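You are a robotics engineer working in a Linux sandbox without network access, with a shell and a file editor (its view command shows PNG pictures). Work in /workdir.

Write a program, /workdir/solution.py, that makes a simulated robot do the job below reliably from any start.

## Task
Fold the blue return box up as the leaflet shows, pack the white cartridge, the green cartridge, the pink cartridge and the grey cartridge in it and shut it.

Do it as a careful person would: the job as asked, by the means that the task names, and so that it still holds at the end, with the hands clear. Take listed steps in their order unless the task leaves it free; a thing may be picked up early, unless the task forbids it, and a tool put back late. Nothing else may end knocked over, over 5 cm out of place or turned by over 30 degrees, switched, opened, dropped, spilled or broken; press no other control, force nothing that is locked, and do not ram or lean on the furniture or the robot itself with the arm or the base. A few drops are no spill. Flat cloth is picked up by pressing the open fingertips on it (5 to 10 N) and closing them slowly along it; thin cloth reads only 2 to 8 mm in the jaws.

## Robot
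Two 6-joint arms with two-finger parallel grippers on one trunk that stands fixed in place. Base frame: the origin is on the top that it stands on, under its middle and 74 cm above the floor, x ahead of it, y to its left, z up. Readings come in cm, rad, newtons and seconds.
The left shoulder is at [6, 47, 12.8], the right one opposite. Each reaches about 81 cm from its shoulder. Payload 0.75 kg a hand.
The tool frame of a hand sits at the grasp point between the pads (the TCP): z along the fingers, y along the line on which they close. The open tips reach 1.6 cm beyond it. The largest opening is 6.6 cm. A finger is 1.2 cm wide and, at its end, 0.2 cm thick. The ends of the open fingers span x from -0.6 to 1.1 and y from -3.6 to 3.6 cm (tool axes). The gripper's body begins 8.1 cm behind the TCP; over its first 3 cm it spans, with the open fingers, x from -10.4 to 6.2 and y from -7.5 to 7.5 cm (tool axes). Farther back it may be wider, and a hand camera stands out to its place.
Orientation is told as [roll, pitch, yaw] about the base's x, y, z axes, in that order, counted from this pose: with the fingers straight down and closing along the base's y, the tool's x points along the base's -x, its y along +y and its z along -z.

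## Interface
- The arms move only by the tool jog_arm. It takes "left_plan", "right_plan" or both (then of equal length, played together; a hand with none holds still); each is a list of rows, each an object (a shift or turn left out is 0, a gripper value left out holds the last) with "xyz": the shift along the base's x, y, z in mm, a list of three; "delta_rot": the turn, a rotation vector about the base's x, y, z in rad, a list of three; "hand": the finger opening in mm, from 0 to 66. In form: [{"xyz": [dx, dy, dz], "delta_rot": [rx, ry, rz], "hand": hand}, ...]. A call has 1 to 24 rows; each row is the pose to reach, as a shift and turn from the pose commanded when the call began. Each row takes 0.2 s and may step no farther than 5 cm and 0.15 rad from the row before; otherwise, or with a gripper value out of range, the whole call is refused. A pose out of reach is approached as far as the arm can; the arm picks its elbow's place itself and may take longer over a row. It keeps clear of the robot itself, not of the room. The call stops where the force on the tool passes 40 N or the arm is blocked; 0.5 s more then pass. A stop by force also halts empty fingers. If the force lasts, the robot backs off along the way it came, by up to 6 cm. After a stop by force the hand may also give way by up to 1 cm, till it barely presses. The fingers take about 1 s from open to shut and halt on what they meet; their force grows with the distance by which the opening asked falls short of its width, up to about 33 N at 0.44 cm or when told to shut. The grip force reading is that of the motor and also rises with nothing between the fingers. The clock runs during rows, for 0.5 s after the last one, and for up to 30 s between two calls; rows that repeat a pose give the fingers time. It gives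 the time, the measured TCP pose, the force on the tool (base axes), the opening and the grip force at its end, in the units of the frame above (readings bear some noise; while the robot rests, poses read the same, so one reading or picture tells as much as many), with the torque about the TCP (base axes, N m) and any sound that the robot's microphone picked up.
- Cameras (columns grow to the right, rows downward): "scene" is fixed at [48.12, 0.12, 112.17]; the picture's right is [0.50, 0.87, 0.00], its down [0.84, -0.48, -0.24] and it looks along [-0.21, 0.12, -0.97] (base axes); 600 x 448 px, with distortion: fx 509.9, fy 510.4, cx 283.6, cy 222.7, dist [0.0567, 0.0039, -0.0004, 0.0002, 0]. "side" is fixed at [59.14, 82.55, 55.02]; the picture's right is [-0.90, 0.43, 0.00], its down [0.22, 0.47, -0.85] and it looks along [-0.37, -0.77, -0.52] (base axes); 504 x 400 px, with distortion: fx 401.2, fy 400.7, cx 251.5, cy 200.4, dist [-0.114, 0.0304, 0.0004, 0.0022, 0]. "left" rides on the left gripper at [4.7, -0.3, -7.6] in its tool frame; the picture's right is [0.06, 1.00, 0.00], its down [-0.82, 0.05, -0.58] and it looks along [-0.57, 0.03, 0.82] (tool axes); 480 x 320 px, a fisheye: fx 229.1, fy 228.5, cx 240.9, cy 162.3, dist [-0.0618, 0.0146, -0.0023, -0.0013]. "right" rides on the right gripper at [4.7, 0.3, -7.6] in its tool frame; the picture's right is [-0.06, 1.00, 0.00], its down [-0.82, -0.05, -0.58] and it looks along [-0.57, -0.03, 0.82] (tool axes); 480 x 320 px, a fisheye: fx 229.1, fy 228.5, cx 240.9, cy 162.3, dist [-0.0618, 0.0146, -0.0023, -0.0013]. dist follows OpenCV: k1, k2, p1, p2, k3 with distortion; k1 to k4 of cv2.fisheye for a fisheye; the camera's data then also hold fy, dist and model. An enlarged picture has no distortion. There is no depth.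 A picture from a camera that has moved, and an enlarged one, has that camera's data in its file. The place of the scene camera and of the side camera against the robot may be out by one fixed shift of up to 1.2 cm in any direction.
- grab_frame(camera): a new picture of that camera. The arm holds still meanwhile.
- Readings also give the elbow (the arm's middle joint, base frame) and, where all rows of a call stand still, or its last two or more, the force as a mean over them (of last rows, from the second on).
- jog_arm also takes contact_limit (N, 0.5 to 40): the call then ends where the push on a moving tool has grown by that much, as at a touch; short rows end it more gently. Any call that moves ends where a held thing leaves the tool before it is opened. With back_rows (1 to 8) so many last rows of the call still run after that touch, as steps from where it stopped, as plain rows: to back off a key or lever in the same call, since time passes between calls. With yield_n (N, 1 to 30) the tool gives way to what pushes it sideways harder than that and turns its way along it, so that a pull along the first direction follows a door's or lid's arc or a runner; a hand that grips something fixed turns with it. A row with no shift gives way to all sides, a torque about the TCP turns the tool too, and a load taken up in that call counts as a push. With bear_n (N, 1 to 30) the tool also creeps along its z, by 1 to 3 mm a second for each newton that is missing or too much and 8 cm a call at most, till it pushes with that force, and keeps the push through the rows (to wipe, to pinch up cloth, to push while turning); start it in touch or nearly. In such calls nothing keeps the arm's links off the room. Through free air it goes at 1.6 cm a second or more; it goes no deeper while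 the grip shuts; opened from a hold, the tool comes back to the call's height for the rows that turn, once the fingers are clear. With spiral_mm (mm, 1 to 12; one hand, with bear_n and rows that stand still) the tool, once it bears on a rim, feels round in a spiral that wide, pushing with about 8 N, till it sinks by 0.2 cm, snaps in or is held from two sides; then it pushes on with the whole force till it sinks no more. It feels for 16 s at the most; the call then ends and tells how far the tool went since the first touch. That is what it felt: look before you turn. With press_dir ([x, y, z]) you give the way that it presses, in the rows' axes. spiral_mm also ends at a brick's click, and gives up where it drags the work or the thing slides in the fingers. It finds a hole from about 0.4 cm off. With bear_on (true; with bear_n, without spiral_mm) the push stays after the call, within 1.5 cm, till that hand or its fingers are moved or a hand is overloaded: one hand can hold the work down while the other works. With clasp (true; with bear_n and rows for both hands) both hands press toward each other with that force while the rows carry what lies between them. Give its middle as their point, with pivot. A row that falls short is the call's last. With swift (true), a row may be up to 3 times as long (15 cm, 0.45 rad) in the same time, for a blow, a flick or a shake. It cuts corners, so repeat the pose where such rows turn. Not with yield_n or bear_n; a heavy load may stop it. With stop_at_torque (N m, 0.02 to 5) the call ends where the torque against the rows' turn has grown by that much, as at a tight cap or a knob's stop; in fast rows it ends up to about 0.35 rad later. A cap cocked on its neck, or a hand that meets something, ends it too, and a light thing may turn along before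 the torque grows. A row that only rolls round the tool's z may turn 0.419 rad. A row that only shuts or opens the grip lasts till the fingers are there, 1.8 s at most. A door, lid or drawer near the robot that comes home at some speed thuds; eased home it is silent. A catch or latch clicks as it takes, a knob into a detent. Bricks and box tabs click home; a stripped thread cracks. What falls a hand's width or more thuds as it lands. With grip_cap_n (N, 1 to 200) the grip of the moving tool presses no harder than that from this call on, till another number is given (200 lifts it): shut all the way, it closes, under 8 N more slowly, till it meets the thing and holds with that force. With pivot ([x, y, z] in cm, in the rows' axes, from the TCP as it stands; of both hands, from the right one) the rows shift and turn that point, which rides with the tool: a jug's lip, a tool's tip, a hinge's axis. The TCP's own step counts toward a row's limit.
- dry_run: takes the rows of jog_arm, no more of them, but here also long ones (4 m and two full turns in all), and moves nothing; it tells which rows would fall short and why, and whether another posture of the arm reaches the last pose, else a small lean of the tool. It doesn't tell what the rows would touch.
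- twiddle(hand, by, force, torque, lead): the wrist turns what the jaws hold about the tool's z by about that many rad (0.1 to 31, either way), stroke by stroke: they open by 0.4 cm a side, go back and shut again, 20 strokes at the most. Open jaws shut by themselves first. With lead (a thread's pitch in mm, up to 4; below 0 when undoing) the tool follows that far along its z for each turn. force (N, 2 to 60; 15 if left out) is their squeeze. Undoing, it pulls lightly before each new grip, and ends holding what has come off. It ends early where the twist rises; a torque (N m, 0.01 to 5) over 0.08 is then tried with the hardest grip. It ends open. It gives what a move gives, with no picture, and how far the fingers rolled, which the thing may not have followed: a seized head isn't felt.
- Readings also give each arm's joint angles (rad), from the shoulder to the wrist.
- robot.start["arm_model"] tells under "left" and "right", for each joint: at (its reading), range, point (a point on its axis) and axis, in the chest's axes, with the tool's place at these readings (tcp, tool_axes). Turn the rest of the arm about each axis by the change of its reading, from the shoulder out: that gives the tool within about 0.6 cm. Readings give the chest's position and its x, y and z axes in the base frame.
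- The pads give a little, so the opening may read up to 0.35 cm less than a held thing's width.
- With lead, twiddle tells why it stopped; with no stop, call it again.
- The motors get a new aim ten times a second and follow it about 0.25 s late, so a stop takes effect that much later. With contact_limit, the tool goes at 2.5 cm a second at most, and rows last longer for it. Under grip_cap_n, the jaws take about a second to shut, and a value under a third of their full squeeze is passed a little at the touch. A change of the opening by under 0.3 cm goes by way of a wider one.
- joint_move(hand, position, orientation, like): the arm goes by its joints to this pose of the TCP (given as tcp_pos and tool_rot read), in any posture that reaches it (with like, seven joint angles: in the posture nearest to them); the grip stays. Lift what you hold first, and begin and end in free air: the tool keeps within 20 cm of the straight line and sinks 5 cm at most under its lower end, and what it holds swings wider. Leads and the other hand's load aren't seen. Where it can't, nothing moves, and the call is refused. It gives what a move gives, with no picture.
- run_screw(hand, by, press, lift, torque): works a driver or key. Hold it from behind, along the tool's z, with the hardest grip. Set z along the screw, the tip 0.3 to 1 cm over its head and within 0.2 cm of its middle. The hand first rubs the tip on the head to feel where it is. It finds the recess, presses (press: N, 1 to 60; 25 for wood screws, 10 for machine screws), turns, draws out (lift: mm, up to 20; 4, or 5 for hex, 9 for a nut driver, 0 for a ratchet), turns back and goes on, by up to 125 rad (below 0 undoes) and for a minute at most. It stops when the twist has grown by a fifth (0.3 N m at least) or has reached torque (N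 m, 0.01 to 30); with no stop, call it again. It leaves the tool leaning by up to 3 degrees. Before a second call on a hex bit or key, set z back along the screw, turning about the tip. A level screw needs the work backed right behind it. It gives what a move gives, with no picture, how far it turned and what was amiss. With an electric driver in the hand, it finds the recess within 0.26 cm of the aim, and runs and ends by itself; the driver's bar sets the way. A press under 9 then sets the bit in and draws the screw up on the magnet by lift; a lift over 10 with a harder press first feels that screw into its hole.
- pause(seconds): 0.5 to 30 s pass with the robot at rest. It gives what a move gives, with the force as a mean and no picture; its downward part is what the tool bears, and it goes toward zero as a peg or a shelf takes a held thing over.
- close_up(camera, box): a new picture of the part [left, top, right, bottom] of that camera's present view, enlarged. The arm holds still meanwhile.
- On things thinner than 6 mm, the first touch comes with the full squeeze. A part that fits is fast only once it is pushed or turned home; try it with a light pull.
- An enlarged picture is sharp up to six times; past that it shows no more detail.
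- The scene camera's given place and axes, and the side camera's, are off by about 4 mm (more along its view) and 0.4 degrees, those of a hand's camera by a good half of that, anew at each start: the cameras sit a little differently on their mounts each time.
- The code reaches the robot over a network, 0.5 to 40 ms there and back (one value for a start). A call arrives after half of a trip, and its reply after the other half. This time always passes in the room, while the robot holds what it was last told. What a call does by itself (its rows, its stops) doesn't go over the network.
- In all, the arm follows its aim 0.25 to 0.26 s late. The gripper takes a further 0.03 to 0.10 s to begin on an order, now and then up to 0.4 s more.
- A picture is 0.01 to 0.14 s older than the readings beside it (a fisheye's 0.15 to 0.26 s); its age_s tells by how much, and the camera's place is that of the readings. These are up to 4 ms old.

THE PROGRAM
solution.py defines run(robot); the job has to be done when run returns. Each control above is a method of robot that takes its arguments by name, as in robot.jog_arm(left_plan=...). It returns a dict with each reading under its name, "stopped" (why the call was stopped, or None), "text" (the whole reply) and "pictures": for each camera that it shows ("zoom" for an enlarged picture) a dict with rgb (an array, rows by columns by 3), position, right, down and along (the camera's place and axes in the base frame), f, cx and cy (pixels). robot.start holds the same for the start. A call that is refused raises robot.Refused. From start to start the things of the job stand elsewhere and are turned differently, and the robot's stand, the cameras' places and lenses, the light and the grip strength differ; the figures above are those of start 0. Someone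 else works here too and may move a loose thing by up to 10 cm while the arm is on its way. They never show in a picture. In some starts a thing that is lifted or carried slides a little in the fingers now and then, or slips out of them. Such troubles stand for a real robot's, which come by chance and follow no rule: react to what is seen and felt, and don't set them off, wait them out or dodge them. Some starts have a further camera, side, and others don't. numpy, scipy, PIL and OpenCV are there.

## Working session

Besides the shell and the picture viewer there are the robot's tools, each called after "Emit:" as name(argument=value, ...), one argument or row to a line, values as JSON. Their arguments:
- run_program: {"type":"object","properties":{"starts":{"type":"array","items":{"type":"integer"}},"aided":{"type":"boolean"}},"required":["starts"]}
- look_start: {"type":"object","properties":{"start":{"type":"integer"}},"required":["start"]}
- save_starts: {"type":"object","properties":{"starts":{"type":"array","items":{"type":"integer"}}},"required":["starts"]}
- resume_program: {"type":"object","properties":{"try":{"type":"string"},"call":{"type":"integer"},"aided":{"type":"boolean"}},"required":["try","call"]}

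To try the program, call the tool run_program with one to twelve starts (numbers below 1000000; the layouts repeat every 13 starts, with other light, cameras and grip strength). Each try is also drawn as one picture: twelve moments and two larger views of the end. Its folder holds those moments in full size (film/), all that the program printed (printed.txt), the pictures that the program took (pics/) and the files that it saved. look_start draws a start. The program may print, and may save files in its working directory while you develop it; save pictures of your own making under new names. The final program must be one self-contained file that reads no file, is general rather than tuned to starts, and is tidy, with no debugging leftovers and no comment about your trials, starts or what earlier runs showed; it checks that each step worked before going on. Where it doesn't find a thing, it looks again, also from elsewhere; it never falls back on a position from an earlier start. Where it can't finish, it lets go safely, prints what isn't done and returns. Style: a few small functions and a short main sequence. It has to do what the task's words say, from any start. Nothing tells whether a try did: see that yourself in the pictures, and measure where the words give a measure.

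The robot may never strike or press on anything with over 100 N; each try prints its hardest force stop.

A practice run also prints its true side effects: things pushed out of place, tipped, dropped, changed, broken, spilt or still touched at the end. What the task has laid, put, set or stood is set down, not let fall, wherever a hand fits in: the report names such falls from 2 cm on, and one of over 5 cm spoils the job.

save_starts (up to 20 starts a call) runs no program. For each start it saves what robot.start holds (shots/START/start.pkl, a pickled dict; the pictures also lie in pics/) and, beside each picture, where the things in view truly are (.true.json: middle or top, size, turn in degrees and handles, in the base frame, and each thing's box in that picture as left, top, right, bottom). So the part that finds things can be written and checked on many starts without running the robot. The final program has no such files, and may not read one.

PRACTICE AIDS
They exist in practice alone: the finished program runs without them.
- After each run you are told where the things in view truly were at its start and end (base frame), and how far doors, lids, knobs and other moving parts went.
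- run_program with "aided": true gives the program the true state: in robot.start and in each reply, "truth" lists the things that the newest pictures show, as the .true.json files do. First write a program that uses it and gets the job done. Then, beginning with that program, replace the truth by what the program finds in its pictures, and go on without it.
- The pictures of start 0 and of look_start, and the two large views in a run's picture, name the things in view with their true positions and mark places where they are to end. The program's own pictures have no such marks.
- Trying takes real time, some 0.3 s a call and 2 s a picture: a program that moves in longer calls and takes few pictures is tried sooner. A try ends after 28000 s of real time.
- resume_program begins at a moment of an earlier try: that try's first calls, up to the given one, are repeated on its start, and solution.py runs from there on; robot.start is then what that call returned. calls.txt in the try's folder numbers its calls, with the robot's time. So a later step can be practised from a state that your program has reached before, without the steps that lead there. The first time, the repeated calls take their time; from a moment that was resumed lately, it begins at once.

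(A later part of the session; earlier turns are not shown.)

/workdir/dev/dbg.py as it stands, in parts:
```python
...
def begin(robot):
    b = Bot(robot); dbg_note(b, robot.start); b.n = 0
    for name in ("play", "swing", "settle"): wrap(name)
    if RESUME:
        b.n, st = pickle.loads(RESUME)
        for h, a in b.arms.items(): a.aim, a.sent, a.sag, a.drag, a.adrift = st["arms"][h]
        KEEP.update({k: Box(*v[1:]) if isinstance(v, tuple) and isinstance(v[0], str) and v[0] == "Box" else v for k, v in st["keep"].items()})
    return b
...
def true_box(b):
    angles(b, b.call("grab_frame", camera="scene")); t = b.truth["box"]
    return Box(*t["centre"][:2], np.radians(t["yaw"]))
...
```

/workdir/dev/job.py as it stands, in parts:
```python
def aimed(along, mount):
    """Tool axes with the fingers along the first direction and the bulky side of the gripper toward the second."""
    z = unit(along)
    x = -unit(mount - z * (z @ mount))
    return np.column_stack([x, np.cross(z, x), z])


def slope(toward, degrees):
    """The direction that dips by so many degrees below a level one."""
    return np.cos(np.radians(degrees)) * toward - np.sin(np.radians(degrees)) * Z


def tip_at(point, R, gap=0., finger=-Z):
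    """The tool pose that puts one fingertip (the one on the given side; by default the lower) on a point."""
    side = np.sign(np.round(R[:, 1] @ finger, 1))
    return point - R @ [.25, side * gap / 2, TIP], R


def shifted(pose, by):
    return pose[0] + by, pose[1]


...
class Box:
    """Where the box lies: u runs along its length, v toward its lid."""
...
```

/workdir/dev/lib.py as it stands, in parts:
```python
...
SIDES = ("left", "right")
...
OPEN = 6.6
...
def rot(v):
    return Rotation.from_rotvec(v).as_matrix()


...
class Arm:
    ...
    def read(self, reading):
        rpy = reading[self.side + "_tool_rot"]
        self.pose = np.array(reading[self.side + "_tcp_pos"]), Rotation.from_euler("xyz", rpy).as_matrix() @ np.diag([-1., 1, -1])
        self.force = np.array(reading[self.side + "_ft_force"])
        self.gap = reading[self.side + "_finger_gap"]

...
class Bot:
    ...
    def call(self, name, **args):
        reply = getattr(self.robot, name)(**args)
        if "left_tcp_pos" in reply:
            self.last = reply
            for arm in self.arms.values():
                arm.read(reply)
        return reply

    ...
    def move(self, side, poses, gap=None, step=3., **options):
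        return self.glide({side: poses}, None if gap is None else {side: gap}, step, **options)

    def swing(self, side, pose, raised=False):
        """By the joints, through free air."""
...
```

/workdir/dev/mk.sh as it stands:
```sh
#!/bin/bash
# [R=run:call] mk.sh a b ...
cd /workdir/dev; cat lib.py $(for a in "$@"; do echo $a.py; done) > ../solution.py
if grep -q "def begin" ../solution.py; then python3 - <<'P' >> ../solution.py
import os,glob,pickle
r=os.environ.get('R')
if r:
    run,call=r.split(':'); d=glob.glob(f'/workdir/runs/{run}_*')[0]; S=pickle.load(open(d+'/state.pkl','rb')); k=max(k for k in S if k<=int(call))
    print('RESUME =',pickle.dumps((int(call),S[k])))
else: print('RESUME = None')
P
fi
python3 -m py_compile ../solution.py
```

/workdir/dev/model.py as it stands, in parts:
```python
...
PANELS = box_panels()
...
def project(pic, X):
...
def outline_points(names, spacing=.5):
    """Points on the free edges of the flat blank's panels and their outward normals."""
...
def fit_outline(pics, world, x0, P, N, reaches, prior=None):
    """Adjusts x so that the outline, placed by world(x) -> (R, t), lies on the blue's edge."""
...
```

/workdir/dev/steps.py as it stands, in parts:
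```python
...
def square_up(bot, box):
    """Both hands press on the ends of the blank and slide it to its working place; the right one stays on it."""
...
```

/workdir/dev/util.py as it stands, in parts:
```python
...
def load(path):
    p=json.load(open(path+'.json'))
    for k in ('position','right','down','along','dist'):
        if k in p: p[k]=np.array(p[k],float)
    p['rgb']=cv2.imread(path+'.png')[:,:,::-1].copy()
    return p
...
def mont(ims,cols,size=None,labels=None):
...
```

View /workdir/view/a.png

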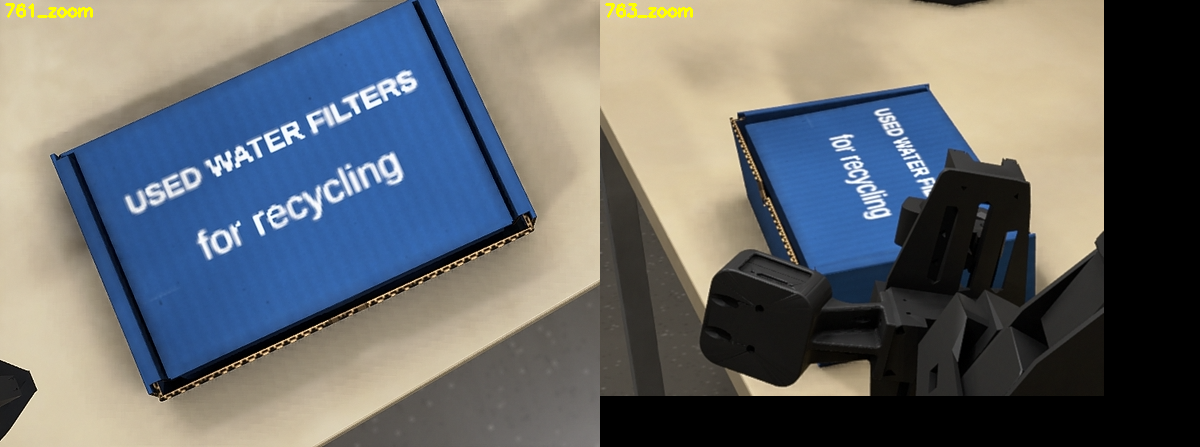

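View /workdir/runs/064_start0/film.png

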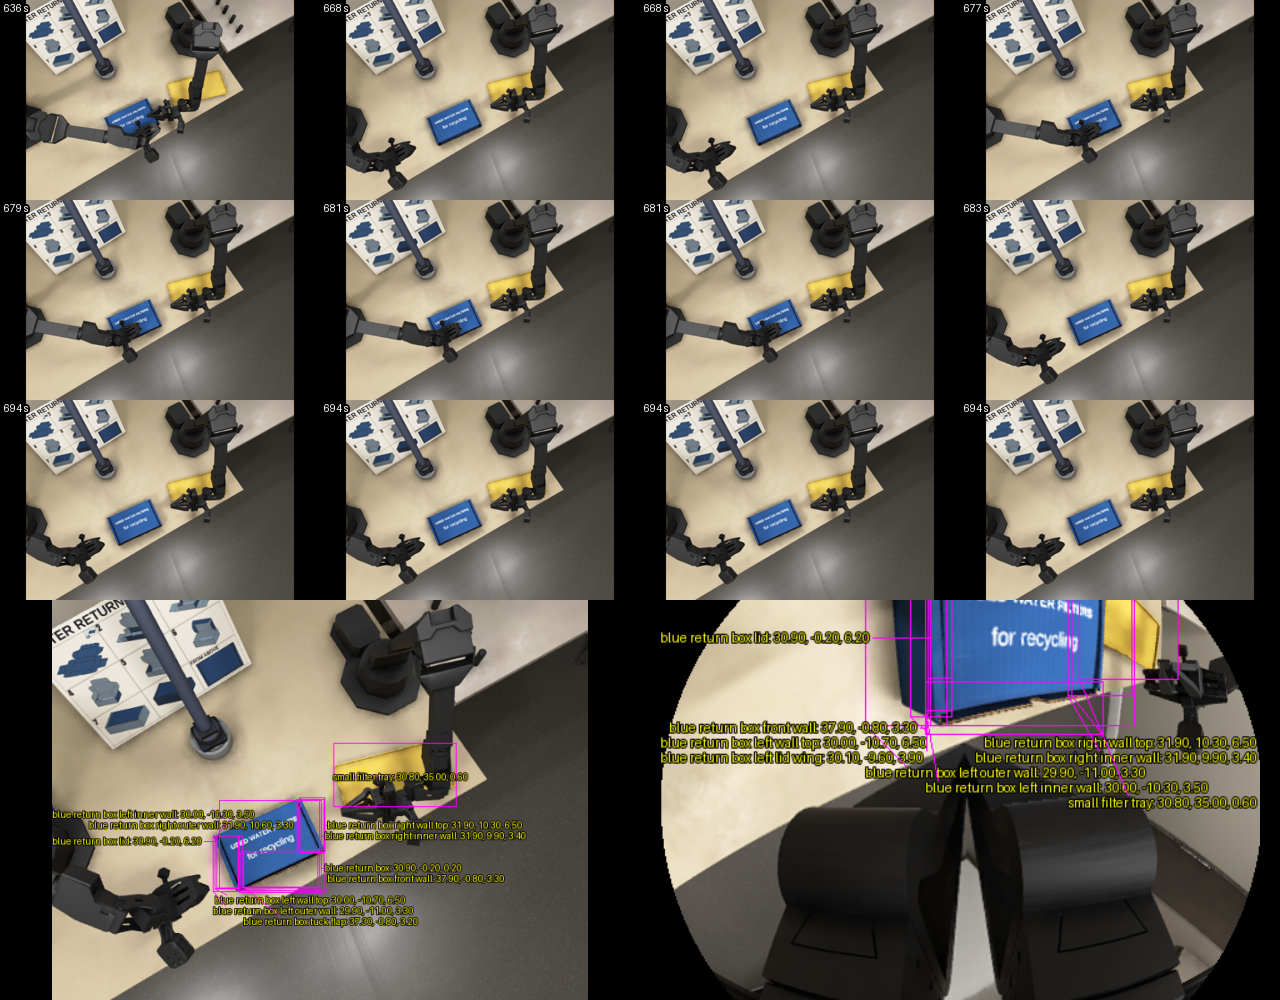

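```bash
cd /workdir; cat dev/kin.py dev/ik.py dev/util.py dev/m.py; ls shots; python3 -c "
import pickle,pprint
s=pickle.load(open('shots/0/start.pkl','rb')); print(s.keys()); pprint.pprint(s['arm_model'],width=200); print({k:(v if k!='rgb' else v.shape) for k,v in s['pictures']['left'].items()})"
```

```text
class Kin:
    def __init__(s, model, chest):
        k = [0, 1, 3, 4, 5, 6]
        s.at = np.array(model["at"])[k]; s.lim = np.array(model["range"])[k]
        s.pt = np.array(model["point"])[k] + chest; s.ax = np.array([unit(a) for a in np.array(model["axis"])[k]])
        s.tcp = np.array(model["tcp"]) + chest
        u, _, vt = np.linalg.svd(np.array(model["tool_axes"]).T); s.R = u @ vt
    def fk(s, q, full=False):
        R = np.eye(3); t = np.zeros(3); P = []; A = []
        for p, a, d in zip(s.pt, s.ax, q - s.at):
            P.append(R @ p + t); A.append(R @ a)
            Q = rv(a * d); t = t + R @ (p - Q @ p); R = R @ Q
        p = R @ s.tcp + t; P = np.array(P); A = np.array(A)
        J = np.vstack([np.cross(A, p - P).T, A.T])
        return (p, R @ s.R, J, P) if full else (p, R @ s.R, J)
    def ik(s, p, R, q, it=40):
        q = np.array(q, float); W = np.array([1, 1, 1, 20, 20, 20.])
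        for _ in range(it):
            a, A, J = s.fk(q); e = np.r_[p - a, logR(R @ A.T)] * W
            if np.abs(e).max() < 1e-3: break
            Jw = J * W[:, None]; d = np.linalg.solve(Jw.T @ Jw + .05 * np.eye(6), Jw.T @ e)
            q = np.clip(q + d * min(1, .4 / np.abs(d).max()), s.lim[:, 0], s.lim[:, 1])
        return q, np.abs(e).max()
def joints(r, h): return np.array(r[h + "_joint angles"])[[0, 1, 3, 4, 5, 6]]
exec(open('/workdir/dev/lib.py').read())
np.set_printoptions(precision=2, suppress=True, linewidth=200)
LIM=np.array([[-3.054,3.054],[-1.815,1.2217],[.035,3.107],[-3.054,3.054],[-1.8326,2.199],[-3.054,3.054]])
def ik(side,p,R,flip=False):
    """joint angles as the robot reads them (6)"""
    (az,lift,bend),_=heavy_joints(side,p,R)
    s=1 if side=='right' else -1
    el=lift+bend-np.pi          # forearm elevation
    out=np.array([np.cos(az),np.sin(az),0]); n=np.cross(Z,out)
    f=np.cos(el)*out+np.sin(el)*Z; dn=np.cross(n,f)   # dn: below the forearm
    z=R[:,2]
    q5=np.arccos(np.clip(z@f,-1,1)); q4=np.arctan2(z@n,z@dn)
    if flip: q5=-q5; q4=q4-np.pi*np.sign(q4)
    Q=rot(f*q4); n2=Q@n; x0=rot(n2*q5)@Q@dn
    q6=np.arctan2(np.cross(x0,R[:,0])@z,x0@R[:,0])
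    return np.array([s*az,np.pi/2-lift-.1974,np.pi-bend+.1974,s*q4,q5,s*q6])
def far(side,p,R): return np.linalg.norm(p-WRIST*R[:,2]-SHOULDER[side])
def track(side,path,flip):
    qs=[ik(side,*path[0],flip)]
    for P in path[1:]:
        c=[ik(side,*P,f) for f in (False,True)]
        for q in c: q[[3,5]]+=2*np.pi*np.round((qs[-1]-q)[[3,5]]/2/np.pi)
        qs.append(min(c,key=lambda q:np.abs(q-qs[-1]).sum()))
    return np.array(qs)
def report(side,path,tag=''):
    d=[far(side,*P) for P in path]
    s=f'{tag} reach {min(d):.0f}..{max(d):.0f}'
    for flip in (False,True):
        q=track(side,path,flip); bad=((q<LIM[:,0]+.1)|(q>LIM[:,1]-.1)).any(0)
        s+=f" | {'BAD'+str(np.nonzero(bad)[0]) if bad.any() else 'ok'} q4 {q[:,3].min():.1f}..{q[:,3].max():.1f} q5 {q[:,4].min():.2f}..{q[:,4].max():.2f} q6 {q[:,5].min():.1f}..{q[:,5].max():.1f}"
    print(s)
def box(x,y,yaw):
    a=np.radians(yaw); U=np.array([np.cos(a),np.sin(a),0]); V=np.cross(Z,U); c=np.array([x,y,0.])
    return (lambda u,v,z:c+u*U+v*V+z*Z),U,V
if __name__=='__main__':
    P=lambda rpy:Rotation.from_euler('xyz',rpy).as_matrix()@np.diag([-1.,1,-1])
    print(ik('left',np.array([21.03,-1.19,2.23]),P([-0.002,-0.403,-1.546])),[1.218,0.44,1.726,0.225,0.604,-0.49])
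    print(ik('right',np.array([34.69,-21.96,13.87]),P([-0.675,0.012,-3.054])),[0.401,-0.021,2.058,0.773,1.009,3.056])
    print(ik('right',np.array([39.57,-46.96,20.44]),P([0,0.012,0.003])),[0.0,-0.066,1.73,0.0,1.492,-0.003])
    print(ik('left',np.array([32.72,41.5,31.62]),P([0.002,0.007,0.0])),[0.204,-0.243,1.536,0.0,1.857,0.204])
import json, cv2, numpy as np, glob
def load(path):
    p=json.load(open(path+'.json'))
    for k in ('position','right','down','along','dist'):
        if k in p: p[k]=np.array(p[k],float)
    p['rgb']=cv2.imread(path+'.png')[:,:,::-1].copy()
    return p
def project(p,X):
    X=np.asarray(X,float); d=X-p['position']
    x,y,z=d@p['right'],d@p['down'],d@p['along']
    m=p.get('model')
    if m=='fisheye':
        r=np.hypot(x,y)+1e-9; th=np.arctan2(r,z); k=p['dist']
        td=th*(1+k[0]*th**2+k[1]*th**4+k[2]*th**6+k[3]*th**8)
        a,b=x/r*td,y/r*td
    else:
        a,b=x/z,y/z
        if m=='radial':
            k1,k2,p1,p2,k3=p['dist']; r2=a*a+b*b; s=1+k1*r2+k2*r2*r2+k3*r2**3
            a,b=a*s+2*p1*a*b+p2*(r2+2*a*a), b*s+p1*(r2+2*b*b)+2*p2*a*b
    return np.stack([p['f']*a+p['cx'],p.get('fy',p['f'])*b+p['cy']],-1)
def ray(p,uv):
    uv=np.asarray(uv,float).reshape(-1,1,2)
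    K=np.array([[p['f'],0,p['cx']],[0,p.get('fy',p['f']),p['cy']],[0,0,1]])
    m=p.get('model')
    if m=='fisheye': n=cv2.fisheye.undistortPoints(uv,K,np.array(p['dist']))
    else: n=cv2.undistortPoints(uv,K,np.array(p['dist']) if m=='radial' else None)
    n=n.reshape(-1,2)
    d=n[:,:1]*p['right']+n[:,1:]*p['down']+p['along']
    return d/np.linalg.norm(d,axis=1,keepdims=True)
def tri(ps,uvs):
    A=np.zeros((3,3));b=np.zeros(3)
    for p,uv in zip(ps,uvs):
        d=ray(p,uv)[0];M=np.eye(3)-np.outer(d,d);A+=M;b+=M@p['position']
    return np.linalg.solve(A,b)
def mont(ims,cols,size=None,labels=None):
    h=max(i.shape[0] for i in ims);w=max(i.shape[1] for i in ims)
    out=[]
    for k,i in enumerate(ims):
        o=np.zeros((h,w,3),np.uint8);o[:i.shape[0],:i.shape[1]]=i
        if size: o=cv2.resize(o,(size,int(h*size/w)),interpolation=cv2.INTER_AREA)
        if labels: cv2.putText(o,str(labels[k]),(4,16),0,0.55,(0,255,255),2)
        out.append(o)
    while len(out)%cols: out.append(out[0]*0)
    return np.vstack([np.hstack(out[r:r+cols]) for r in range(0,len(out),cols)])
#!/usr/bin/env python3
# m.py [run-prefix|last] cols size pattern...   -> view/a.png
import sys,glob,os,cv2
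sys.path.insert(0,'/workdir/dev')
from util import mont
r=sys.argv[1]
d=sorted(glob.glob('/workdir/runs/*'),key=lambda s:int(os.path.basename(s).split('_')[0]))[-1] if r=='last' else glob.glob(f'/workdir/runs/{r}_*')[0]
cols,size=int(sys.argv[2]),int(sys.argv[3])
fs=[]
for p in sys.argv[4:]:
    fs+=sorted(glob.glob(f'{d}/{p}.png' if '/' in p else f'{d}/pics/{p}.png'))
cv2.imwrite(os.environ.get('O','/workdir/view/a.png'),mont([cv2.imread(f) for f in fs],cols,size or None,[os.path.basename(f)[:-4] for f in fs]))
print(d,len(fs))
0
1
10
11
12
2
3
4
5
6
7
8
9
dict_keys(['stopped', 'text', 't', 'left_tcp_pos', 'left_tool_rot', 'left_ft_force', 'left_wrist_torque', 'left_finger_gap', 'left_finger_force', 'left_joint angles', 'left_elbow', 'right_tcp_pos', 'right_tool_rot', 'right_ft_force', 'right_wrist_torque', 'right_finger_gap', 'right_finger_force', 'right_joint angles', 'right_elbow', 'chest position', 'chest axes', 'pictures', 'arm_model'])
{'left': {'at': [0.20403, -0.2426, 0.0, 1.53554, -0.00035, 1.85651, 0.20385],
          'axis': [[0.0, 0.0, -1.0], [0.2025, 0.9793, 0.0], [0.0, 0.0, 0.0], [0.2025, 0.9793, 0.0], [-0.9417, 0.1948, -0.2742], [0.2024, 0.9793, 0.0003], [0.0077, -0.0019, 1.0]],
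          'point': [[6.0, 47.0, -4.8], [6.0, 47.0, 0.0], [6.0, 47.0, 0.0], [4.61, 47.29, 30.56], [23.44, 43.39, 36.04], [32.86, 41.45, 38.78], [32.78, 41.47, 28.31]],
          'range': [[-3.05433, 3.05433], [-1.81514, 1.22173], [0.0, 0.0], [0.03491, 3.10669], [-3.05433, 3.05433], [-1.8326, 2.19911], [-3.05433, 3.05433]],
          'slides': [False, False, False, False, False, False, False],
          'tcp': [32.71, 41.48, 18.81],
          'tool_axes': [[-1.0, -0.0008, 0.0069], [-0.0008, 1.0, 0.0019], [-0.0069, 0.0019, -1.0]]},
 'right': {'at': [0.00035, -0.06685, 0.0, 1.72892, 0.0007, 1.49208, -0.00332],
           'axis': [[0.0, 0.0, 1.0], [-0.0004, 1.0, 0.0], [0.0, 0.0, 0.0], [-0.0004, 1.0, 0.0], [0.9958, 0.0004, -0.091], [-0.0003, 1.0, 0.0008], [-0.0125, 0.0008, -0.9999]],
           'point': [[6.0, -47.0, -4.8], [6.0, -47.0, 0.0], [6.0, -47.0, 0.0], [9.94, -47.0, 30.33], [29.85, -46.99, 28.51], [39.81, -46.99, 27.6], [39.68, -46.98, 17.13]],
           'range': [[-3.05433, 3.05433], [-1.81514, 1.22173], [0.0, 0.0], [0.03491, 3.10669], [-3.05433, 3.05433], [-1.8326, 2.19911], [-3.05433, 3.05433]],
           'slides': [False, False, False, False, False, False, False],
           'tcp': [39.57, -46.97, 7.63],
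           'tool_axes': [[-0.9999, -0.0028, 0.0117], [-0.0028, 1.0, 0.0008], [-0.0117, 0.0008, -0.9999]]}}
{'position': array([28.07, 41.13, 39.1 ]), 'right': array([-0.0591,  0.9983,  0.0017]), 'down': array([0.82  , 0.0476, 0.5704]), 'along': array([ 0.5693,  0.0351, -0.8214]), 'f': 229.1, 'cx': 240.9, 'cy': 162.3, 'fy': 228.5, 'dist': array([-0.0618,  0.0146, -0.0023, -0.0013]), 'model': 'fisheye', 'age_s': 0.156, 'rgb': (320, 480, 3)}
```

```bash
cd /workdir; cat > dev/c1.py <<'E'
def run(robot):
    b = bot = begin(robot); rng = np.random.default_rng(0); data = []
    square_up(b, true_box(b))
    b.move(Rt, [shifted(b.arms[Rt].aim, 12 * Z)], gap=OPEN)
    box = true_box(b); U, V = box.U, box.V
    scene = b.call("grab_frame", camera="scene")
    home = {s: b.arms[s].aim for s in SIDES}
    lists = {L: [(aimed(slope(-U, 33), V), (22, 9.4, 9), True), (aimed(slope(-U, 33), -V), (22, -9.4, 9), True), (aimed(slope(-U, 50), Z), (22, 0, 12), True),
                 (aimed(slope(-U, 35), -V), (28, 0, 9), False), (aimed(slope(-U, 60), -V), (18, 0, 12), False), (aimed(-Z, -V), (18, 0, 12), False), (aimed(-Z, U), (16, -6, 12), False),
                 (aimed(slope(V, 55), -V), (16, 0, 12), False), (aimed(slope(V, 72), -V), (14, -2, 12), False), (aimed(slope(-U, 30), -U - Z), (24, 0, 16), False), (aimed(slope(-U, 70), -U), (16, 0, 12), False), (aimed(slope(-U, 70), V), (16, 0, 12), False)],
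             Rt: [(aimed(slope(U, 50), Z), (-6, -4, 12), True), (aimed(slope(U, 35), -V), (-8, 0, 9), False), (aimed(slope(U, 60), -V), (-2, 0, 12), False), (aimed(-Z, -V), (0, 0, 12), False), (aimed(-Z, -U), (8, -6, 12), False),
                  (aimed(slope(V, 55), -V), (0, 0, 12), False), (aimed(slope(U, 65) + .2 * V, -V), (14, -6, 12), False), (aimed(slope(U, 30), U - Z), (0, 0, 16), False), (aimed(slope(U, 70), U), (0, 0, 12), False), (aimed(slope(U, 70), V), (0, 0, 12), False), (aimed(slope(U, 80), -U), (-16, 0, 12), False)]}
    for side in (Rt, L):
        for R, at, raised in lists[side]:
            try:
                b.swing(side, tip_at(box(*at), R), raised)
            except robot.Refused as e:
                print("refused", side, at, str(e)[:100]); continue
            for d in (np.zeros(3), rng.normal(size=3) * [2, 2, 0] + 4 * Z):
                b.move(side, [tip_at(box(*at) + d, R)]); b.call("pause", seconds=.5)
                r = b.call("grab_frame", camera=side)
                data.append((side, r, dict(b.last)))
        b.swing(side, (np.array([25, 35 if side == L else -45, 25.]), aimed(-Z, X)))
    pickle.dump((data, (box.origin, box.yaw), scene, robot.start), open("cal.pkl", "wb"))
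E
dev/mk.sh model job steps dbg c1
```

```text
(no output)
```

Emit:
run_program(
  starts=[0,1,5,8],
  aided=true,
)

```text
start 0: the program ran to its end; ended at 155 s after 166 calls; force stops 0; side effects: none; picture: runs/065_start0/film.png
truly, at the start (base frame, cm): blue return box middle [26.3, -10.1, 0.2], turned 69.0 degrees; white cartridge middle [33.4, 44.7, 1.5], turned 168.0 degrees; blue return box inside top [26.0, -9.9, 0.3], turned 69.0 degrees; green cartridge middle [31.7, 38.2, 1.5], turned 162.0 degrees; pink cartridge middle [30.0, 31.8, 1.5], turned 168.0 degrees; grey cartridge middle [28.3, 25.3, 1.5], turned 162.0 degrees; blue return box left front ear middle [30.5, -26.1, 0.2], turned to -0.0 degrees (shut 90.0, open 0.0); small filter tray middle [30.8, 35.0, 0.6], turned 165.0 degrees; blue return box left inner wall middle [18.9, -29.6, 0.2], turned to 0.0 degrees (shut 90.0, open 0.0); blue return box left wall top middle [20.1, -26.4, 0.2], turned to 0.0 degrees (shut 90.0, open 0.0); blue return box left outer wall middle [21.3, -23.2, 0.2], turned to 0.0 degrees (shut 90.0, open 0.0); blue return box front wall middle [35.5, -13.6, 0.2], turned to 0.0 degrees (shut 90.0, open 0.0); blue return box left back ear middle [12.5, -19.2, 0.2], turned to 0.0 degrees (shut 90.0, open 0.0); blue return box right inner wall middle [33.8, 9.5, 0.2], turned to 0.0 degrees (shut 90.0, open 0.0)
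truly, at the end (base frame, cm): blue return box middle [27.0, -15.5, 0.2], turned 86.0 degrees; white cartridge middle [33.4, 44.7, 1.5], turned 168.0 degrees; blue return box inside top [26.6, -15.4, 0.3], turned 86.0 degrees; green cartridge middle [31.7, 38.2, 1.5], turned 162.0 degrees; pink cartridge middle [30.0, 31.8, 1.5], turned 168.0 degrees; grey cartridge middle [28.3, 25.3, 1.5], turned 162.0 degrees; small filter tray middle [30.8, 35.0, 0.6], turned 165.0 degrees; blue return box left inner wall middle [25.6, -36.3, 0.2], turned to 0.1 degrees (shut 90.0, open 0.0); blue return box left wall top middle [25.8, -32.9, 0.2], turned to -0.1 degrees (shut 90.0, open 0.0); blue return box left outer wall middle [26.0, -29.4, 0.2], turned to 0.0 degrees (shut 90.0, open 0.0); blue return box left front ear middle [35.7, -29.6, 0.2], turned to 0.0 degrees (shut 90.0, open 0.0); blue return box left back ear middle [16.4, -28.3, 0.2], turned to 0.0 degrees (shut 90.0, open 0.0); blue return box left lid wing middle [6.6, -26.2, 0.2], turned to 0.0 degrees (shut 90.0, open 0.0); blue return box right inner wall middle [28.4, 5.4, 0.2], turned to -0.0 degrees (shut 90.0, open 0.0); blue return box front wall middle [36.8, -16.1, 0.2], turned to 0.0 degrees (shut 90.0, open 0.0); blue return box back wall middle [17.2, -14.8, 0.2], turned to -0.0 degrees (shut 90.0, open 0.0)
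truly, parts that move: blue return box left front ear turns from 90 (shut) to 0 (open) degrees: -0 at the start, -0 to -0 on the way, 0 at the end; blue return box left inner wall turns from 90 (shut) to 0 (open) degrees: 0 at the start, 0 to 0.1 on the way, 0.1 at the end; blue return box left wall top turns from 90 (shut) to 0 (open) degrees: 0 at the start, -0.1 to 0 on the way, -0.1 at the end; blue return box left outer wall turns from 90 (shut) to 0 (open) degrees: 0 at the start, 0 to 0 on the way, 0 at the end; blue return box front wall turns from 90 (shut) to 0 (open) degrees: 0 at the start, 0 to 0 on the way, 0 at the end; blue return box left back ear turns from 90 (shut) to 0 (open) degrees: 0 at the start, 0 to 0 on the way, 0 at the end; blue return box right inner wall turns from 90 (shut) to 0 (open) degrees: 0 at the start, 0 to 0 on the way, -0 at the end; blue return box right wall top turns from 90 (shut) to 0 (open) degrees: 0 at the start, 0 to 0.4 on the way, 0.4 at the end
1   [([26.3, -10.1, 0.2], 69.0, 0)]
14   [([27.0, -15.5, 0.2], 86.0, 0)]
refused left (16, 0, 12) it found no way there; nothing moved
refused left (14, -2, 12) it found no way there; nothing moved

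start 1: the program ran to its end; ended at 167 s after 177 calls; force stops 0; side effects: none; picture: runs/065_start1/film.png
truly, at the start (base frame, cm): blue return box middle [24.1, -5.6, 0.2], turned 91.0 degrees; white cartridge middle [12.6, 25.0, 1.5], turned -71.0 degrees; blue return box inside top [23.7, -5.6, 0.3], turned 91.0 degrees; green cartridge middle [19.0, 26.8, 1.5], turned -77.0 degrees; pink cartridge middle [25.5, 28.7, 1.5], turned -71.0 degrees; grey cartridge middle [31.9, 30.5, 1.5], turned -77.0 degrees; blue return box left inner wall middle [24.7, -26.5, 0.2], turned to 0.0 degrees (shut 90.0, open 0.0); small filter tray middle [22.3, 27.8, 0.6], turned -74.0 degrees; blue return box left wall top middle [24.6, -23.0, 0.2], turned to 0.0 degrees (shut 90.0, open 0.0); blue return box left front ear middle [34.1, -18.8, 0.2], turned to -0.0 degrees (shut 90.0, open 0.0); blue return box left outer wall middle [24.5, -19.6, 0.2], turned to 0.0 degrees (shut 90.0, open 0.0); blue return box right inner wall middle [23.6, 15.4, 0.2], turned to 0.0 degrees (shut 90.0, open 0.0); blue return box left back ear middle [14.8, -19.3, 0.2], turned to 0.0 degrees (shut 90.0, open 0.0); blue return box right wall top middle [23.7, 11.9, 0.2], turned to 0.0 degrees (shut 90.0, open 0.0); blue return box right front ear middle [33.5, 8.2, 0.2], turned to -0.0 degrees (shut 90.0, open 0.0)
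truly, at the end (base frame, cm): blue return box middle [26.9, -14.9, 0.2], turned 90.0 degrees; white cartridge middle [12.6, 25.0, 1.5], turned -71.0 degrees; blue return box inside top [26.5, -14.9, 0.3], turned 90.0 degrees; green cartridge middle [19.0, 26.8, 1.5], turned -77.0 degrees; pink cartridge middle [25.5, 28.7, 1.5], turned -71.0 degrees; grey cartridge middle [31.9, 30.5, 1.5], turned -77.0 degrees; small filter tray middle [22.3, 27.8, 0.6], turned -74.0 degrees; blue return box left inner wall middle [27.0, -35.8, 0.2], turned to 0.1 degrees (shut 90.0, open 0.0); blue return box left wall top middle [27.0, -32.4, 0.2], turned to -0.1 degrees (shut 90.0, open 0.0); blue return box left outer wall middle [27.0, -28.9, 0.2], turned to 0.0 degrees (shut 90.0, open 0.0); blue return box left back ear middle [17.3, -28.4, 0.2], turned to 0.0 degrees (shut 90.0, open 0.0); blue return box left front ear middle [36.6, -28.4, 0.2], turned to 0.0 degrees (shut 90.0, open 0.0); blue return box left lid wing middle [7.4, -27.0, 0.2], turned to 0.0 degrees (shut 90.0, open 0.0); blue return box right inner wall middle [26.9, 6.0, 0.2], turned to -0.0 degrees (shut 90.0, open 0.0); blue return box back wall middle [17.1, -14.9, 0.2], turned to -0.0 degrees (shut 90.0, open 0.0); blue return box front wall middle [36.7, -14.9, 0.2], turned to 0.0 degrees (shut 90.0, open 0.0)
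truly, parts that move: blue return box left inner wall turns from 90 (shut) to 0 (open) degrees: 0 at the start, 0 to 0.1 on the way, 0.1 at the end; blue return box left wall top turns from 90 (shut) to 0 (open) degrees: 0 at the start, -0.1 to 0 on the way, -0.1 at the end; blue return box left front ear turns from 90 (shut) to 0 (open) degrees: -0 at the start, -0 to -0 on the way, 0 at the end; blue return box left outer wall turns from 90 (shut) to 0 (open) degrees: 0 at the start, 0 to 0 on the way, 0 at the end; blue return box right inner wall turns from 90 (shut) to 0 (open) degrees: 0 at the start, 0 to 0 on the way, -0 at the end; blue return box left back ear turns from 90 (shut) to 0 (open) degrees: 0 at the start, 0 to 0 on the way, 0 at the end; blue return box right wall top turns from 90 (shut) to 0 (open) degrees: 0 at the start, 0 to 0.3 on the way, 0.3 at the end; blue return box right front ear turns from 90 (shut) to 0 (open) degrees: -0 at the start, -0 to -0 on the way, 0 at the end
1   [([24.1, -5.6, 0.2], 91.0, 0)]
13   [([26.9, -14.9, 0.2], 90.0, 0)]
  ! 153 left hand out of reach, approached as far as the arm can: row 1 (row 1: the arm is stretched; short by 1.6 cm and 0.0 rad)

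start 5: the program ran to its end; ended at 166 s after 176 calls; force stops 0; side effects: none; picture: runs/065_start5/film.png
truly, at the start (base frame, cm): blue return box middle [24.2, -4.3, 0.2], turned 99.0 degrees; white cartridge middle [29.7, 25.7, 1.5], turned 16.0 degrees; blue return box inside top [23.8, -4.4, 0.3], turned 99.0 degrees; green cartridge middle [28.2, 32.3, 1.5], turned 10.0 degrees; pink cartridge middle [26.7, 38.8, 1.5], turned 16.0 degrees; grey cartridge middle [25.2, 45.3, 1.5], turned 10.0 degrees; small filter tray middle [27.5, 35.5, 0.6], turned 13.0 degrees; blue return box left inner wall middle [27.6, -25.0, 0.2], turned to 0.0 degrees (shut 90.0, open 0.0); blue return box left wall top middle [27.0, -21.6, 0.2], turned to 0.0 degrees (shut 90.0, open 0.0); blue return box left front ear middle [35.9, -16.1, 0.2], turned to -0.0 degrees (shut 90.0, open 0.0); blue return box left outer wall middle [26.5, -18.1, 0.2], turned to 0.0 degrees (shut 90.0, open 0.0); blue return box right inner wall middle [20.8, 16.3, 0.2], turned to 0.0 degrees (shut 90.0, open 0.0); blue return box right front ear middle [31.6, 10.5, 0.2], turned to -0.0 degrees (shut 90.0, open 0.0); blue return box left back ear middle [16.8, -19.2, 0.2], turned to 0.0 degrees (shut 90.0, open 0.0); blue return box right wall top middle [21.4, 12.9, 0.2], turned to 0.0 degrees (shut 90.0, open 0.0); blue return box right outer wall middle [22.0, 9.5, 0.2], turned to 0.0 degrees (shut 90.0, open 0.0)
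truly, at the end (base frame, cm): blue return box middle [27.0, -15.2, 0.2], turned 91.0 degrees; white cartridge middle [29.7, 25.7, 1.5], turned 16.0 degrees; blue return box inside top [26.6, -15.2, 0.3], turned 91.0 degrees; green cartridge middle [28.2, 32.3, 1.5], turned 10.0 degrees; pink cartridge middle [26.7, 38.8, 1.5], turned 16.0 degrees; grey cartridge middle [25.2, 45.3, 1.5], turned 10.0 degrees; small filter tray middle [27.5, 35.5, 0.6], turned 13.0 degrees; blue return box left inner wall middle [27.6, -36.1, 0.2], turned to 0.2 degrees (shut 90.0, open 0.0); blue return box left wall top middle [27.5, -32.7, 0.2], turned to -0.1 degrees (shut 90.0, open 0.0); blue return box left outer wall middle [27.4, -29.2, 0.2], turned to 0.0 degrees (shut 90.0, open 0.0); blue return box left back ear middle [17.7, -28.9, 0.2], turned to 0.0 degrees (shut 90.0, open 0.0); blue return box left front ear middle [37.0, -28.4, 0.2], turned to 0.0 degrees (shut 90.0, open 0.0); blue return box left lid wing middle [7.7, -27.7, 0.2], turned to 0.0 degrees (shut 90.0, open 0.0); blue return box right inner wall middle [26.5, 5.7, 0.2], turned to -0.0 degrees (shut 90.0, open 0.0); blue return box back wall middle [17.2, -15.4, 0.2], turned to -0.0 degrees (shut 90.0, open 0.0); blue return box front wall middle [36.8, -14.9, 0.2], turned to 0.0 degrees (shut 90.0, open 0.0)
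truly, parts that move: blue return box left inner wall turns from 90 (shut) to 0 (open) degrees: 0 at the start, 0 to 0.2 on the way, 0.2 at the end; blue return box left wall top turns from 90 (shut) to 0 (open) degrees: 0 at the start, -0.2 to 0 on the way, -0.1 at the end; blue return box left front ear turns from 90 (shut) to 0 (open) degrees: -0 at the start, -0 to -0 on the way, 0 at the end; blue return box left outer wall turns from 90 (shut) to 0 (open) degrees: 0 at the start, 0 to 0 on the way, 0 at the end; blue return box right inner wall turns from 90 (shut) to 0 (open) degrees: 0 at the start, 0 to 0 on the way, -0 at the end; blue return box right front ear turns from 90 (shut) to 0 (open) degrees: -0 at the start, -0 to -0 on the way, 0 at the end; blue return box left back ear turns from 90 (shut) to 0 (open) degrees: 0 at the start, 0 to 0 on the way, 0 at the end; blue return box right wall top turns from 90 (shut) to 0 (open) degrees: 0 at the start, 0 to 0.4 on the way, 0.4 at the end
1   [([24.2, -4.3, 0.2], 99.0, 0)]
12   [([27.0, -15.2, 0.2], 91.0, 0)]
  ! 152 left hand out of reach, approached as far as the arm can: row 1 (row 1: the arm is stretched; short by 0.9 cm and 0.017 rad)

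start 8: the program ran to its end; ended at 165 s after 176 calls; force stops 0; side effects: none; picture: runs/065_start8/film.png
truly, at the start (base frame, cm): blue return box middle [26.2, -9.1, 0.2], turned 93.0 degrees; white cartridge middle [3.0, 21.6, 1.5], turned -58.0 degrees; blue return box inside top [25.8, -9.1, 0.3], turned 93.0 degrees; green cartridge middle [8.9, 24.9, 1.5], turned -64.0 degrees; pink cartridge middle [14.7, 28.2, 1.5], turned -58.0 degrees; grey cartridge middle [20.6, 31.5, 1.5], turned -64.0 degrees; blue return box left inner wall middle [27.3, -30.0, 0.2], turned to 0.0 degrees (shut 90.0, open 0.0); blue return box left wall top middle [27.1, -26.5, 0.2], turned to 0.0 degrees (shut 90.0, open 0.0); blue return box left front ear middle [36.6, -22.0, 0.2], turned to -0.0 degrees (shut 90.0, open 0.0); blue return box left outer wall middle [26.9, -23.1, 0.2], turned to 0.0 degrees (shut 90.0, open 0.0); blue return box left back ear middle [17.3, -23.1, 0.2], turned to 0.0 degrees (shut 90.0, open 0.0); blue return box front wall middle [35.9, -8.5, 0.2], turned to 0.0 degrees (shut 90.0, open 0.0); small filter tray middle [11.8, 26.5, 0.6], turned -61.0 degrees
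truly, at the end (base frame, cm): blue return box middle [27.1, -15.4, 0.2], turned 91.0 degrees; white cartridge middle [3.0, 21.6, 1.5], turned -58.0 degrees; blue return box inside top [26.7, -15.4, 0.3], turned 91.0 degrees; green cartridge middle [8.9, 24.9, 1.5], turned -64.0 degrees; pink cartridge middle [14.7, 28.2, 1.5], turned -58.0 degrees; grey cartridge middle [20.6, 31.5, 1.5], turned -64.0 degrees; blue return box left inner wall middle [27.4, -36.3, 0.2], turned to 0.1 degrees (shut 90.0, open 0.0); blue return box left wall top middle [27.3, -32.9, 0.2], turned to -0.2 degrees (shut 90.0, open 0.0); small filter tray middle [11.8, 26.5, 0.6], turned -61.0 degrees; blue return box left outer wall middle [27.3, -29.4, 0.2], turned to 0.0 degrees (shut 90.0, open 0.0); blue return box left back ear middle [17.6, -29.0, 0.2], turned to 0.0 degrees (shut 90.0, open 0.0); blue return box left front ear middle [37.0, -28.8, 0.2], turned to 0.0 degrees (shut 90.0, open 0.0); blue return box left lid wing middle [7.7, -27.7, 0.2], turned to 0.0 degrees (shut 90.0, open 0.0); blue return box right inner wall middle [26.9, 5.5, 0.2], turned to -0.0 degrees (shut 90.0, open 0.0); blue return box back wall middle [17.3, -15.5, 0.2], turned to -0.0 degrees (shut 90.0, open 0.0); blue return box front wall middle [36.9, -15.3, 0.2], turned to 0.0 degrees (shut 90.0, open 0.0)
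truly, parts that move: blue return box left inner wall turns from 90 (shut) to 0 (open) degrees: 0 at the start, 0 to 0.2 on the way, 0.1 at the end; blue return box left wall top turns from 90 (shut) to 0 (open) degrees: 0 at the start, -0.2 to 0 on the way, -0.2 at the end; blue return box left front ear turns from 90 (shut) to 0 (open) degrees: -0 at the start, -0 to -0 on the way, 0 at the end; blue return box left outer wall turns from 90 (shut) to 0 (open) degrees: 0 at the start, 0 to 0 on the way, 0 at the end; blue return box left back ear turns from 90 (shut) to 0 (open) degrees: 0 at the start, 0 to 0 on the way, 0 at the end; blue return box front wall turns from 90 (shut) to 0 (open) degrees: 0 at the start, 0 to 0 on the way, 0 at the end; blue return box right wall top turns from 90 (shut) to 0 (open) degrees: 0 at the start, 0 to 0.3 on the way, 0.3 at the end; blue return box right outer wall turns from 90 (shut) to 0 (open) degrees: 0 at the start, 0 to 0 on the way, 0 at the end
1   [([26.2, -9.1, 0.2], 93.0, 0)]
12   [([27.1, -15.4, 0.2], 91.0, 0)]
  ! 152 left hand out of reach, approached as far as the arm can: row 1 (row 1: the arm is stretched; short by 1.1 cm and 0.035 rad)
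```

```bash
cd /workdir; ls runs | tail -5
```

```text
064_start0
065_start0
065_start1
065_start5
065_start8
```

```bash
cd /workdir; cat > dev/c2.py <<'E'
import pickle,sys
exec(open('/workdir/dev/lib.py').read()); exec(open('/workdir/dev/model.py').read()); exec(open('/workdir/dev/job.py').read())
from util import mont
np.set_printoptions(precision=2, suppress=True, linewidth=200)
P,N=outline_points(PANELS,.3)
for st in sys.argv[1:]:
    data,(o,yaw),scene,start=pickle.load(open(f'/workdir/runs/065_start{st}/cal.pkl','rb'))
    # exact yaw from far parts
    T={t['name']:t for t in scene['truth']}
    a,c=[np.array(T['blue return box %s inner wall'%s]['centre']) for s in ('left','right')]
    yaw=np.arctan2(*(c-a)[1::-1]); o=(a+c)/2; box=Box(o[0],o[1],yaw)
    out=[];ims=[]
    for side,r,last in data:
        pic=r['pictures'][side]; tcp=np.array(last[side+'_tcp_pos'])
        def world(x):
            Q=rot(x[3:]).T
            return Q@box.R, Q@(box.origin-tcp-x[:3])+tcp
        x,count=fit_outline([pic],world,np.zeros(6),P,N,(36,24,12,6,3,3),np.array([2,2,2,.3,.3,.3]))
        Rt=Rotation.from_euler("xyz",last[side+'_tool_rot']).as_matrix()@np.diag([-1.,1,-1])
        q=np.array(last[side+'_joint angles'])[[0,1,3,4,5,6]]
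        print(st,side[0],q,x[:3],np.degrees(x[3:]).round(1),'tool',np.degrees(Rt.T@x[3:]).round(1),count)
        out.append((side,q,tcp,Rt,x,count,np.array(last[side+'_ft_force'])))
        im=pic['rgb'][:,:,::-1].copy(); R,t=world(x)
        for u in project(pic,P@R.T+t): cv2.circle(im,tuple(np.round(u).astype(int)),1,(0,0,255),-1)
        ims.append(im)
    pickle.dump((out,start['arm_model'],start['chest position']),open(f'/workdir/dev/cal{st}.pkl','wb'))
    cv2.imwrite(f'/workdir/view/cal{st}.png',mont(ims[::2],6,280,list(range(len(ims)))))
E
cd dev; python3 c2.py 0; python3 c2.py 1 5 8 > /tmp/o.txt
```

```text
0 r [ 0.46 -0.19  2.28 -2.32 -0.85  1.6 ] [-0.55 -0.24 -0.36] [-2.7  0.4  2. ] tool [-1.4  2.7 -1.4] 305
0 r [ 0.44 -0.24  2.18 -2.4  -0.97  1.72] [-0.37 -0.29 -0.4 ] [-2.9  0.4  1.6] tool [-1.1  2.9 -1.1] 310
0 r [ 0.29 -0.19  2.59  1.36  0.91 -0.64] [-1.65 -0.08 -0.28] [-2.8  0.3  1.7] tool [ 2.8  1.5 -0.9] 219
0 r [ 0.24 -0.32  2.53  1.2   1.   -0.42] [-1.13 -0.19 -0.54] [-2.9  0.3  1.8] tool [ 2.9  1.5 -0.9] 227
0 r [ 0.75 -0.18  2.19  0.49  0.8   0.53] [-0.41 -0.22 -0.12] [-2.  -2.   1.1] tool [ 1.8 -1.3 -2. ] 200
0 r [ 0.73 -0.12  1.99  0.44  0.92  0.59] [-0.36 -0.09 -0.02] [-2.4 -2.1  0.5] tool [ 2.2 -1.7 -1.6] 180
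0 r [ 0.98  0.12  1.74 -0.    1.3   1.05] [ 0.14 -0.01  0.43] [-1.6 -3.   0.5] tool [ 1.4 -3.1 -0.5] 272
0 r [ 1.02  0.02  1.74 -0.01  1.4   1.09] [ 0.16 -0.    0.39] [-1.6 -3.2  0.2] tool [ 1.3 -3.3 -0.2] 288
0 r [0.95 0.43 1.28 0.   1.44 2.6 ] [0.23 0.38 0.45] [-1.9 -2.7  0.1] tool [-2.9 -1.7 -0.1] 355
0 r [1.04 0.32 1.31 0.   1.51 2.68] [0.3  0.44 0.5 ] [-1.7 -2.9 -0.2] tool [-3.  -1.4  0.2] 341
0 r [0.74 0.39 1.49 0.43 1.71 0.77] [ 0.15 -0.27 -0.02] [-3.2 -2.1  0.7] tool [ 2.9 -2.3  1.2] 317
0 r [0.74 0.29 1.49 0.45 1.79 0.81] [ 0.18 -0.19 -0.03] [-3.3 -2.1  0.4] tool [ 2.8 -2.3  1.5] 344
0 r [0.85 0.46 1.31 0.46 1.18 0.73] [-0.45  0.17 -0.12] [-2.9 -2.9 -0.2] tool [ 2.9 -2.8 -0.6] 105
0 r [0.86 0.53 1.07 0.43 1.32 0.82] [-0.42  0.11 -0.1 ] [-2.3 -3.  -0.4] tool [ 2.2 -3.  -0.6] 97
0 r [ 0.57 -0.25  2.41  1.4   0.78  1.24] [-0.84  0.18 -0.33] [-2.9  0.   1.8] tool [ 1.4 -2.9 -1.1] 254
0 r [ 0.47 -0.26  2.27  1.23  0.9   1.4 ] [-0.63  0.22 -0.4 ] [-3.2  0.2  1.3] tool [ 1.1 -3.2 -0.7] 292
0 r [ 0.87 -0.06  2.    0.25  0.94 -0.76] [-0.08 -0.08  0.37] [-2.4 -2.2  0.5] tool [ 2.   2.3 -1.2] 205
0 r [ 0.83 -0.06  1.86  0.25  1.08 -0.77] [0.12 0.01 0.3 ] [-2.5 -2.   0.2] tool [ 1.9  2.4 -0.9] 267
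0 r [ 0.87 -0.07  2.02  0.25  0.93 -2.34] [0.34 0.04 0.21] [-2.  -1.6  1.1] tool [-1.9  1.3 -1.6] 276
0 r [ 0.9  -0.17  1.99  0.23  1.04 -2.27] [ 0.38 -0.06  0.19] [-1.9 -1.8  0.5] tool [-1.8  1.6 -1.1] 328
0 r [ 0.53 -0.38  2.28  0.15  1.15  2.12] [ 0.09 -0.33  0.26] [-2.5 -1.8  0.8] tool [-1.8 -2.4 -1.1] 247
0 r [ 0.57 -0.49  2.22  0.14  1.3   2.18] [ 0.21 -0.49  0.24] [-2.3 -1.8  0.2] tool [-1.9 -2.2 -0.6] 265
0 l [ 0.99 -0.    2.41 -1.35 -0.55 -0.66] [-0.05  0.21  0.32] [-0.2  1.6  0.7] tool [-0.3 -0.3 -1.7] 314
0 l [ 0.95 -0.1   2.34 -1.63 -0.56 -0.36] [-0.08  0.2   0.28] [-0.1  1.7  0.6] tool [-0.3 -0.4 -1.7] 326
0 l [ 0.61  0.38  1.83 -1.81 -0.84  2.76] [-0.1   0.24  0.27] [0.2 1.5 1.1] tool [-0.1 -0.2 -1.8] 227
0 l [ 0.63  0.28  1.82 -1.89 -0.85  2.9 ] [-0.11  0.23  0.26] [0.2 1.3 1.1] tool [-0.1 -0.2 -1.7] 245
0 l [ 0.85  0.1   1.93 -2.4  -0.73  1.87] [-0.11  0.33  0.22] [-0.2  1.1  1.4] tool [-0.1 -0.3 -1.7] 403
0 l [ 0.83  0.17  1.69 -2.5  -0.86  2.  ] [-0.06  0.39  0.27] [-0.2  1.1  1.4] tool [-0.1 -0.3 -1.7] 408
0 l [ 0.61  0.07  2.27  1.41  0.79 -0.54] [-0.07  0.29  0.16] [0.2 1.  1.3] tool [-0.1 -0.5 -1.6] 320
0 l [ 0.52  0.03  2.16  1.24  0.9  -0.37] [-0.09  0.47  0.51] [0.5 1.3 1.5] tool [-0.4 -0.4 -2. ] 292
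0 l [0.97 0.24 1.67 0.41 0.85 0.69] [-0.13  0.19  0.24] [-0.1  0.4  1.6] tool [ 0.1 -0.5 -1.6] 266
0 l [0.94 0.12 1.7  0.4  0.94 0.7 ] [-0.14  0.18  0.31] [-0.1  0.4  1.6] tool [ 0.1 -0.4 -1.6] 295
0 l [ 1.1   0.52  1.12 -0.01  1.5   1.03] [-0.24  0.19  0.15] [-0.2 -0.6  1.6] tool [ 0.2 -0.6 -1.6] 168
0 l [ 1.01  0.5   1.03 -0.    1.62  0.95] [-0.38  0.3  -0.08] [-0.5 -1.4  1.5] tool [ 0.5 -1.4 -1.5] 187
0 l [ 1.03  0.74  0.73 -0.    1.66  2.53] [-0.02  0.29  0.15] [-0.8  0.4  1.6] tool [-0.3  0.8 -1.6] 191
0 l [ 1.07  0.73  0.64 -0.    1.78  2.57] [-0.16  0.45  0.26] [-1.1  0.   1.4] tool [ 0.   1.1 -1.4] 211
0 l [ 0.69 -0.    2.15  1.37  0.8   1.25] [-0.07  0.27  0.35] [0.2 1.2 1. ] tool [ 0.2 -0.1 -1.6] 467
0 l [ 0.73 -0.16  2.16  1.25  0.79  1.45] [-0.12  0.26  0.39] [0.2 1.2 1. ] tool [ 0.2 -0.2 -1.5] 478
0 l [ 1.05  0.37  1.42  0.22  1.08 -0.67] [-0.03  0.2   0.24] [-0.4  0.4  1.7] tool [-0.2 -0.5 -1.7] 375
0 l [ 1.05  0.45  1.17  0.2   1.24 -0.63] [0.03 0.27 0.29] [-0.4  0.5  1.7] tool [-0.1 -0.5 -1.7] 354
0 l [ 1.05  0.35  1.45  0.22  1.06 -2.24] [-0.    0.08  0.27] [-0.3  0.8  1.5] tool [-0.3 -0.2 -1.7] 355
0 l [ 1.09  0.38  1.26  0.19  1.19 -2.17] [-0.    0.08  0.29] [-0.3  0.9  1.5] tool [-0.4 -0.3 -1.7] 357
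```

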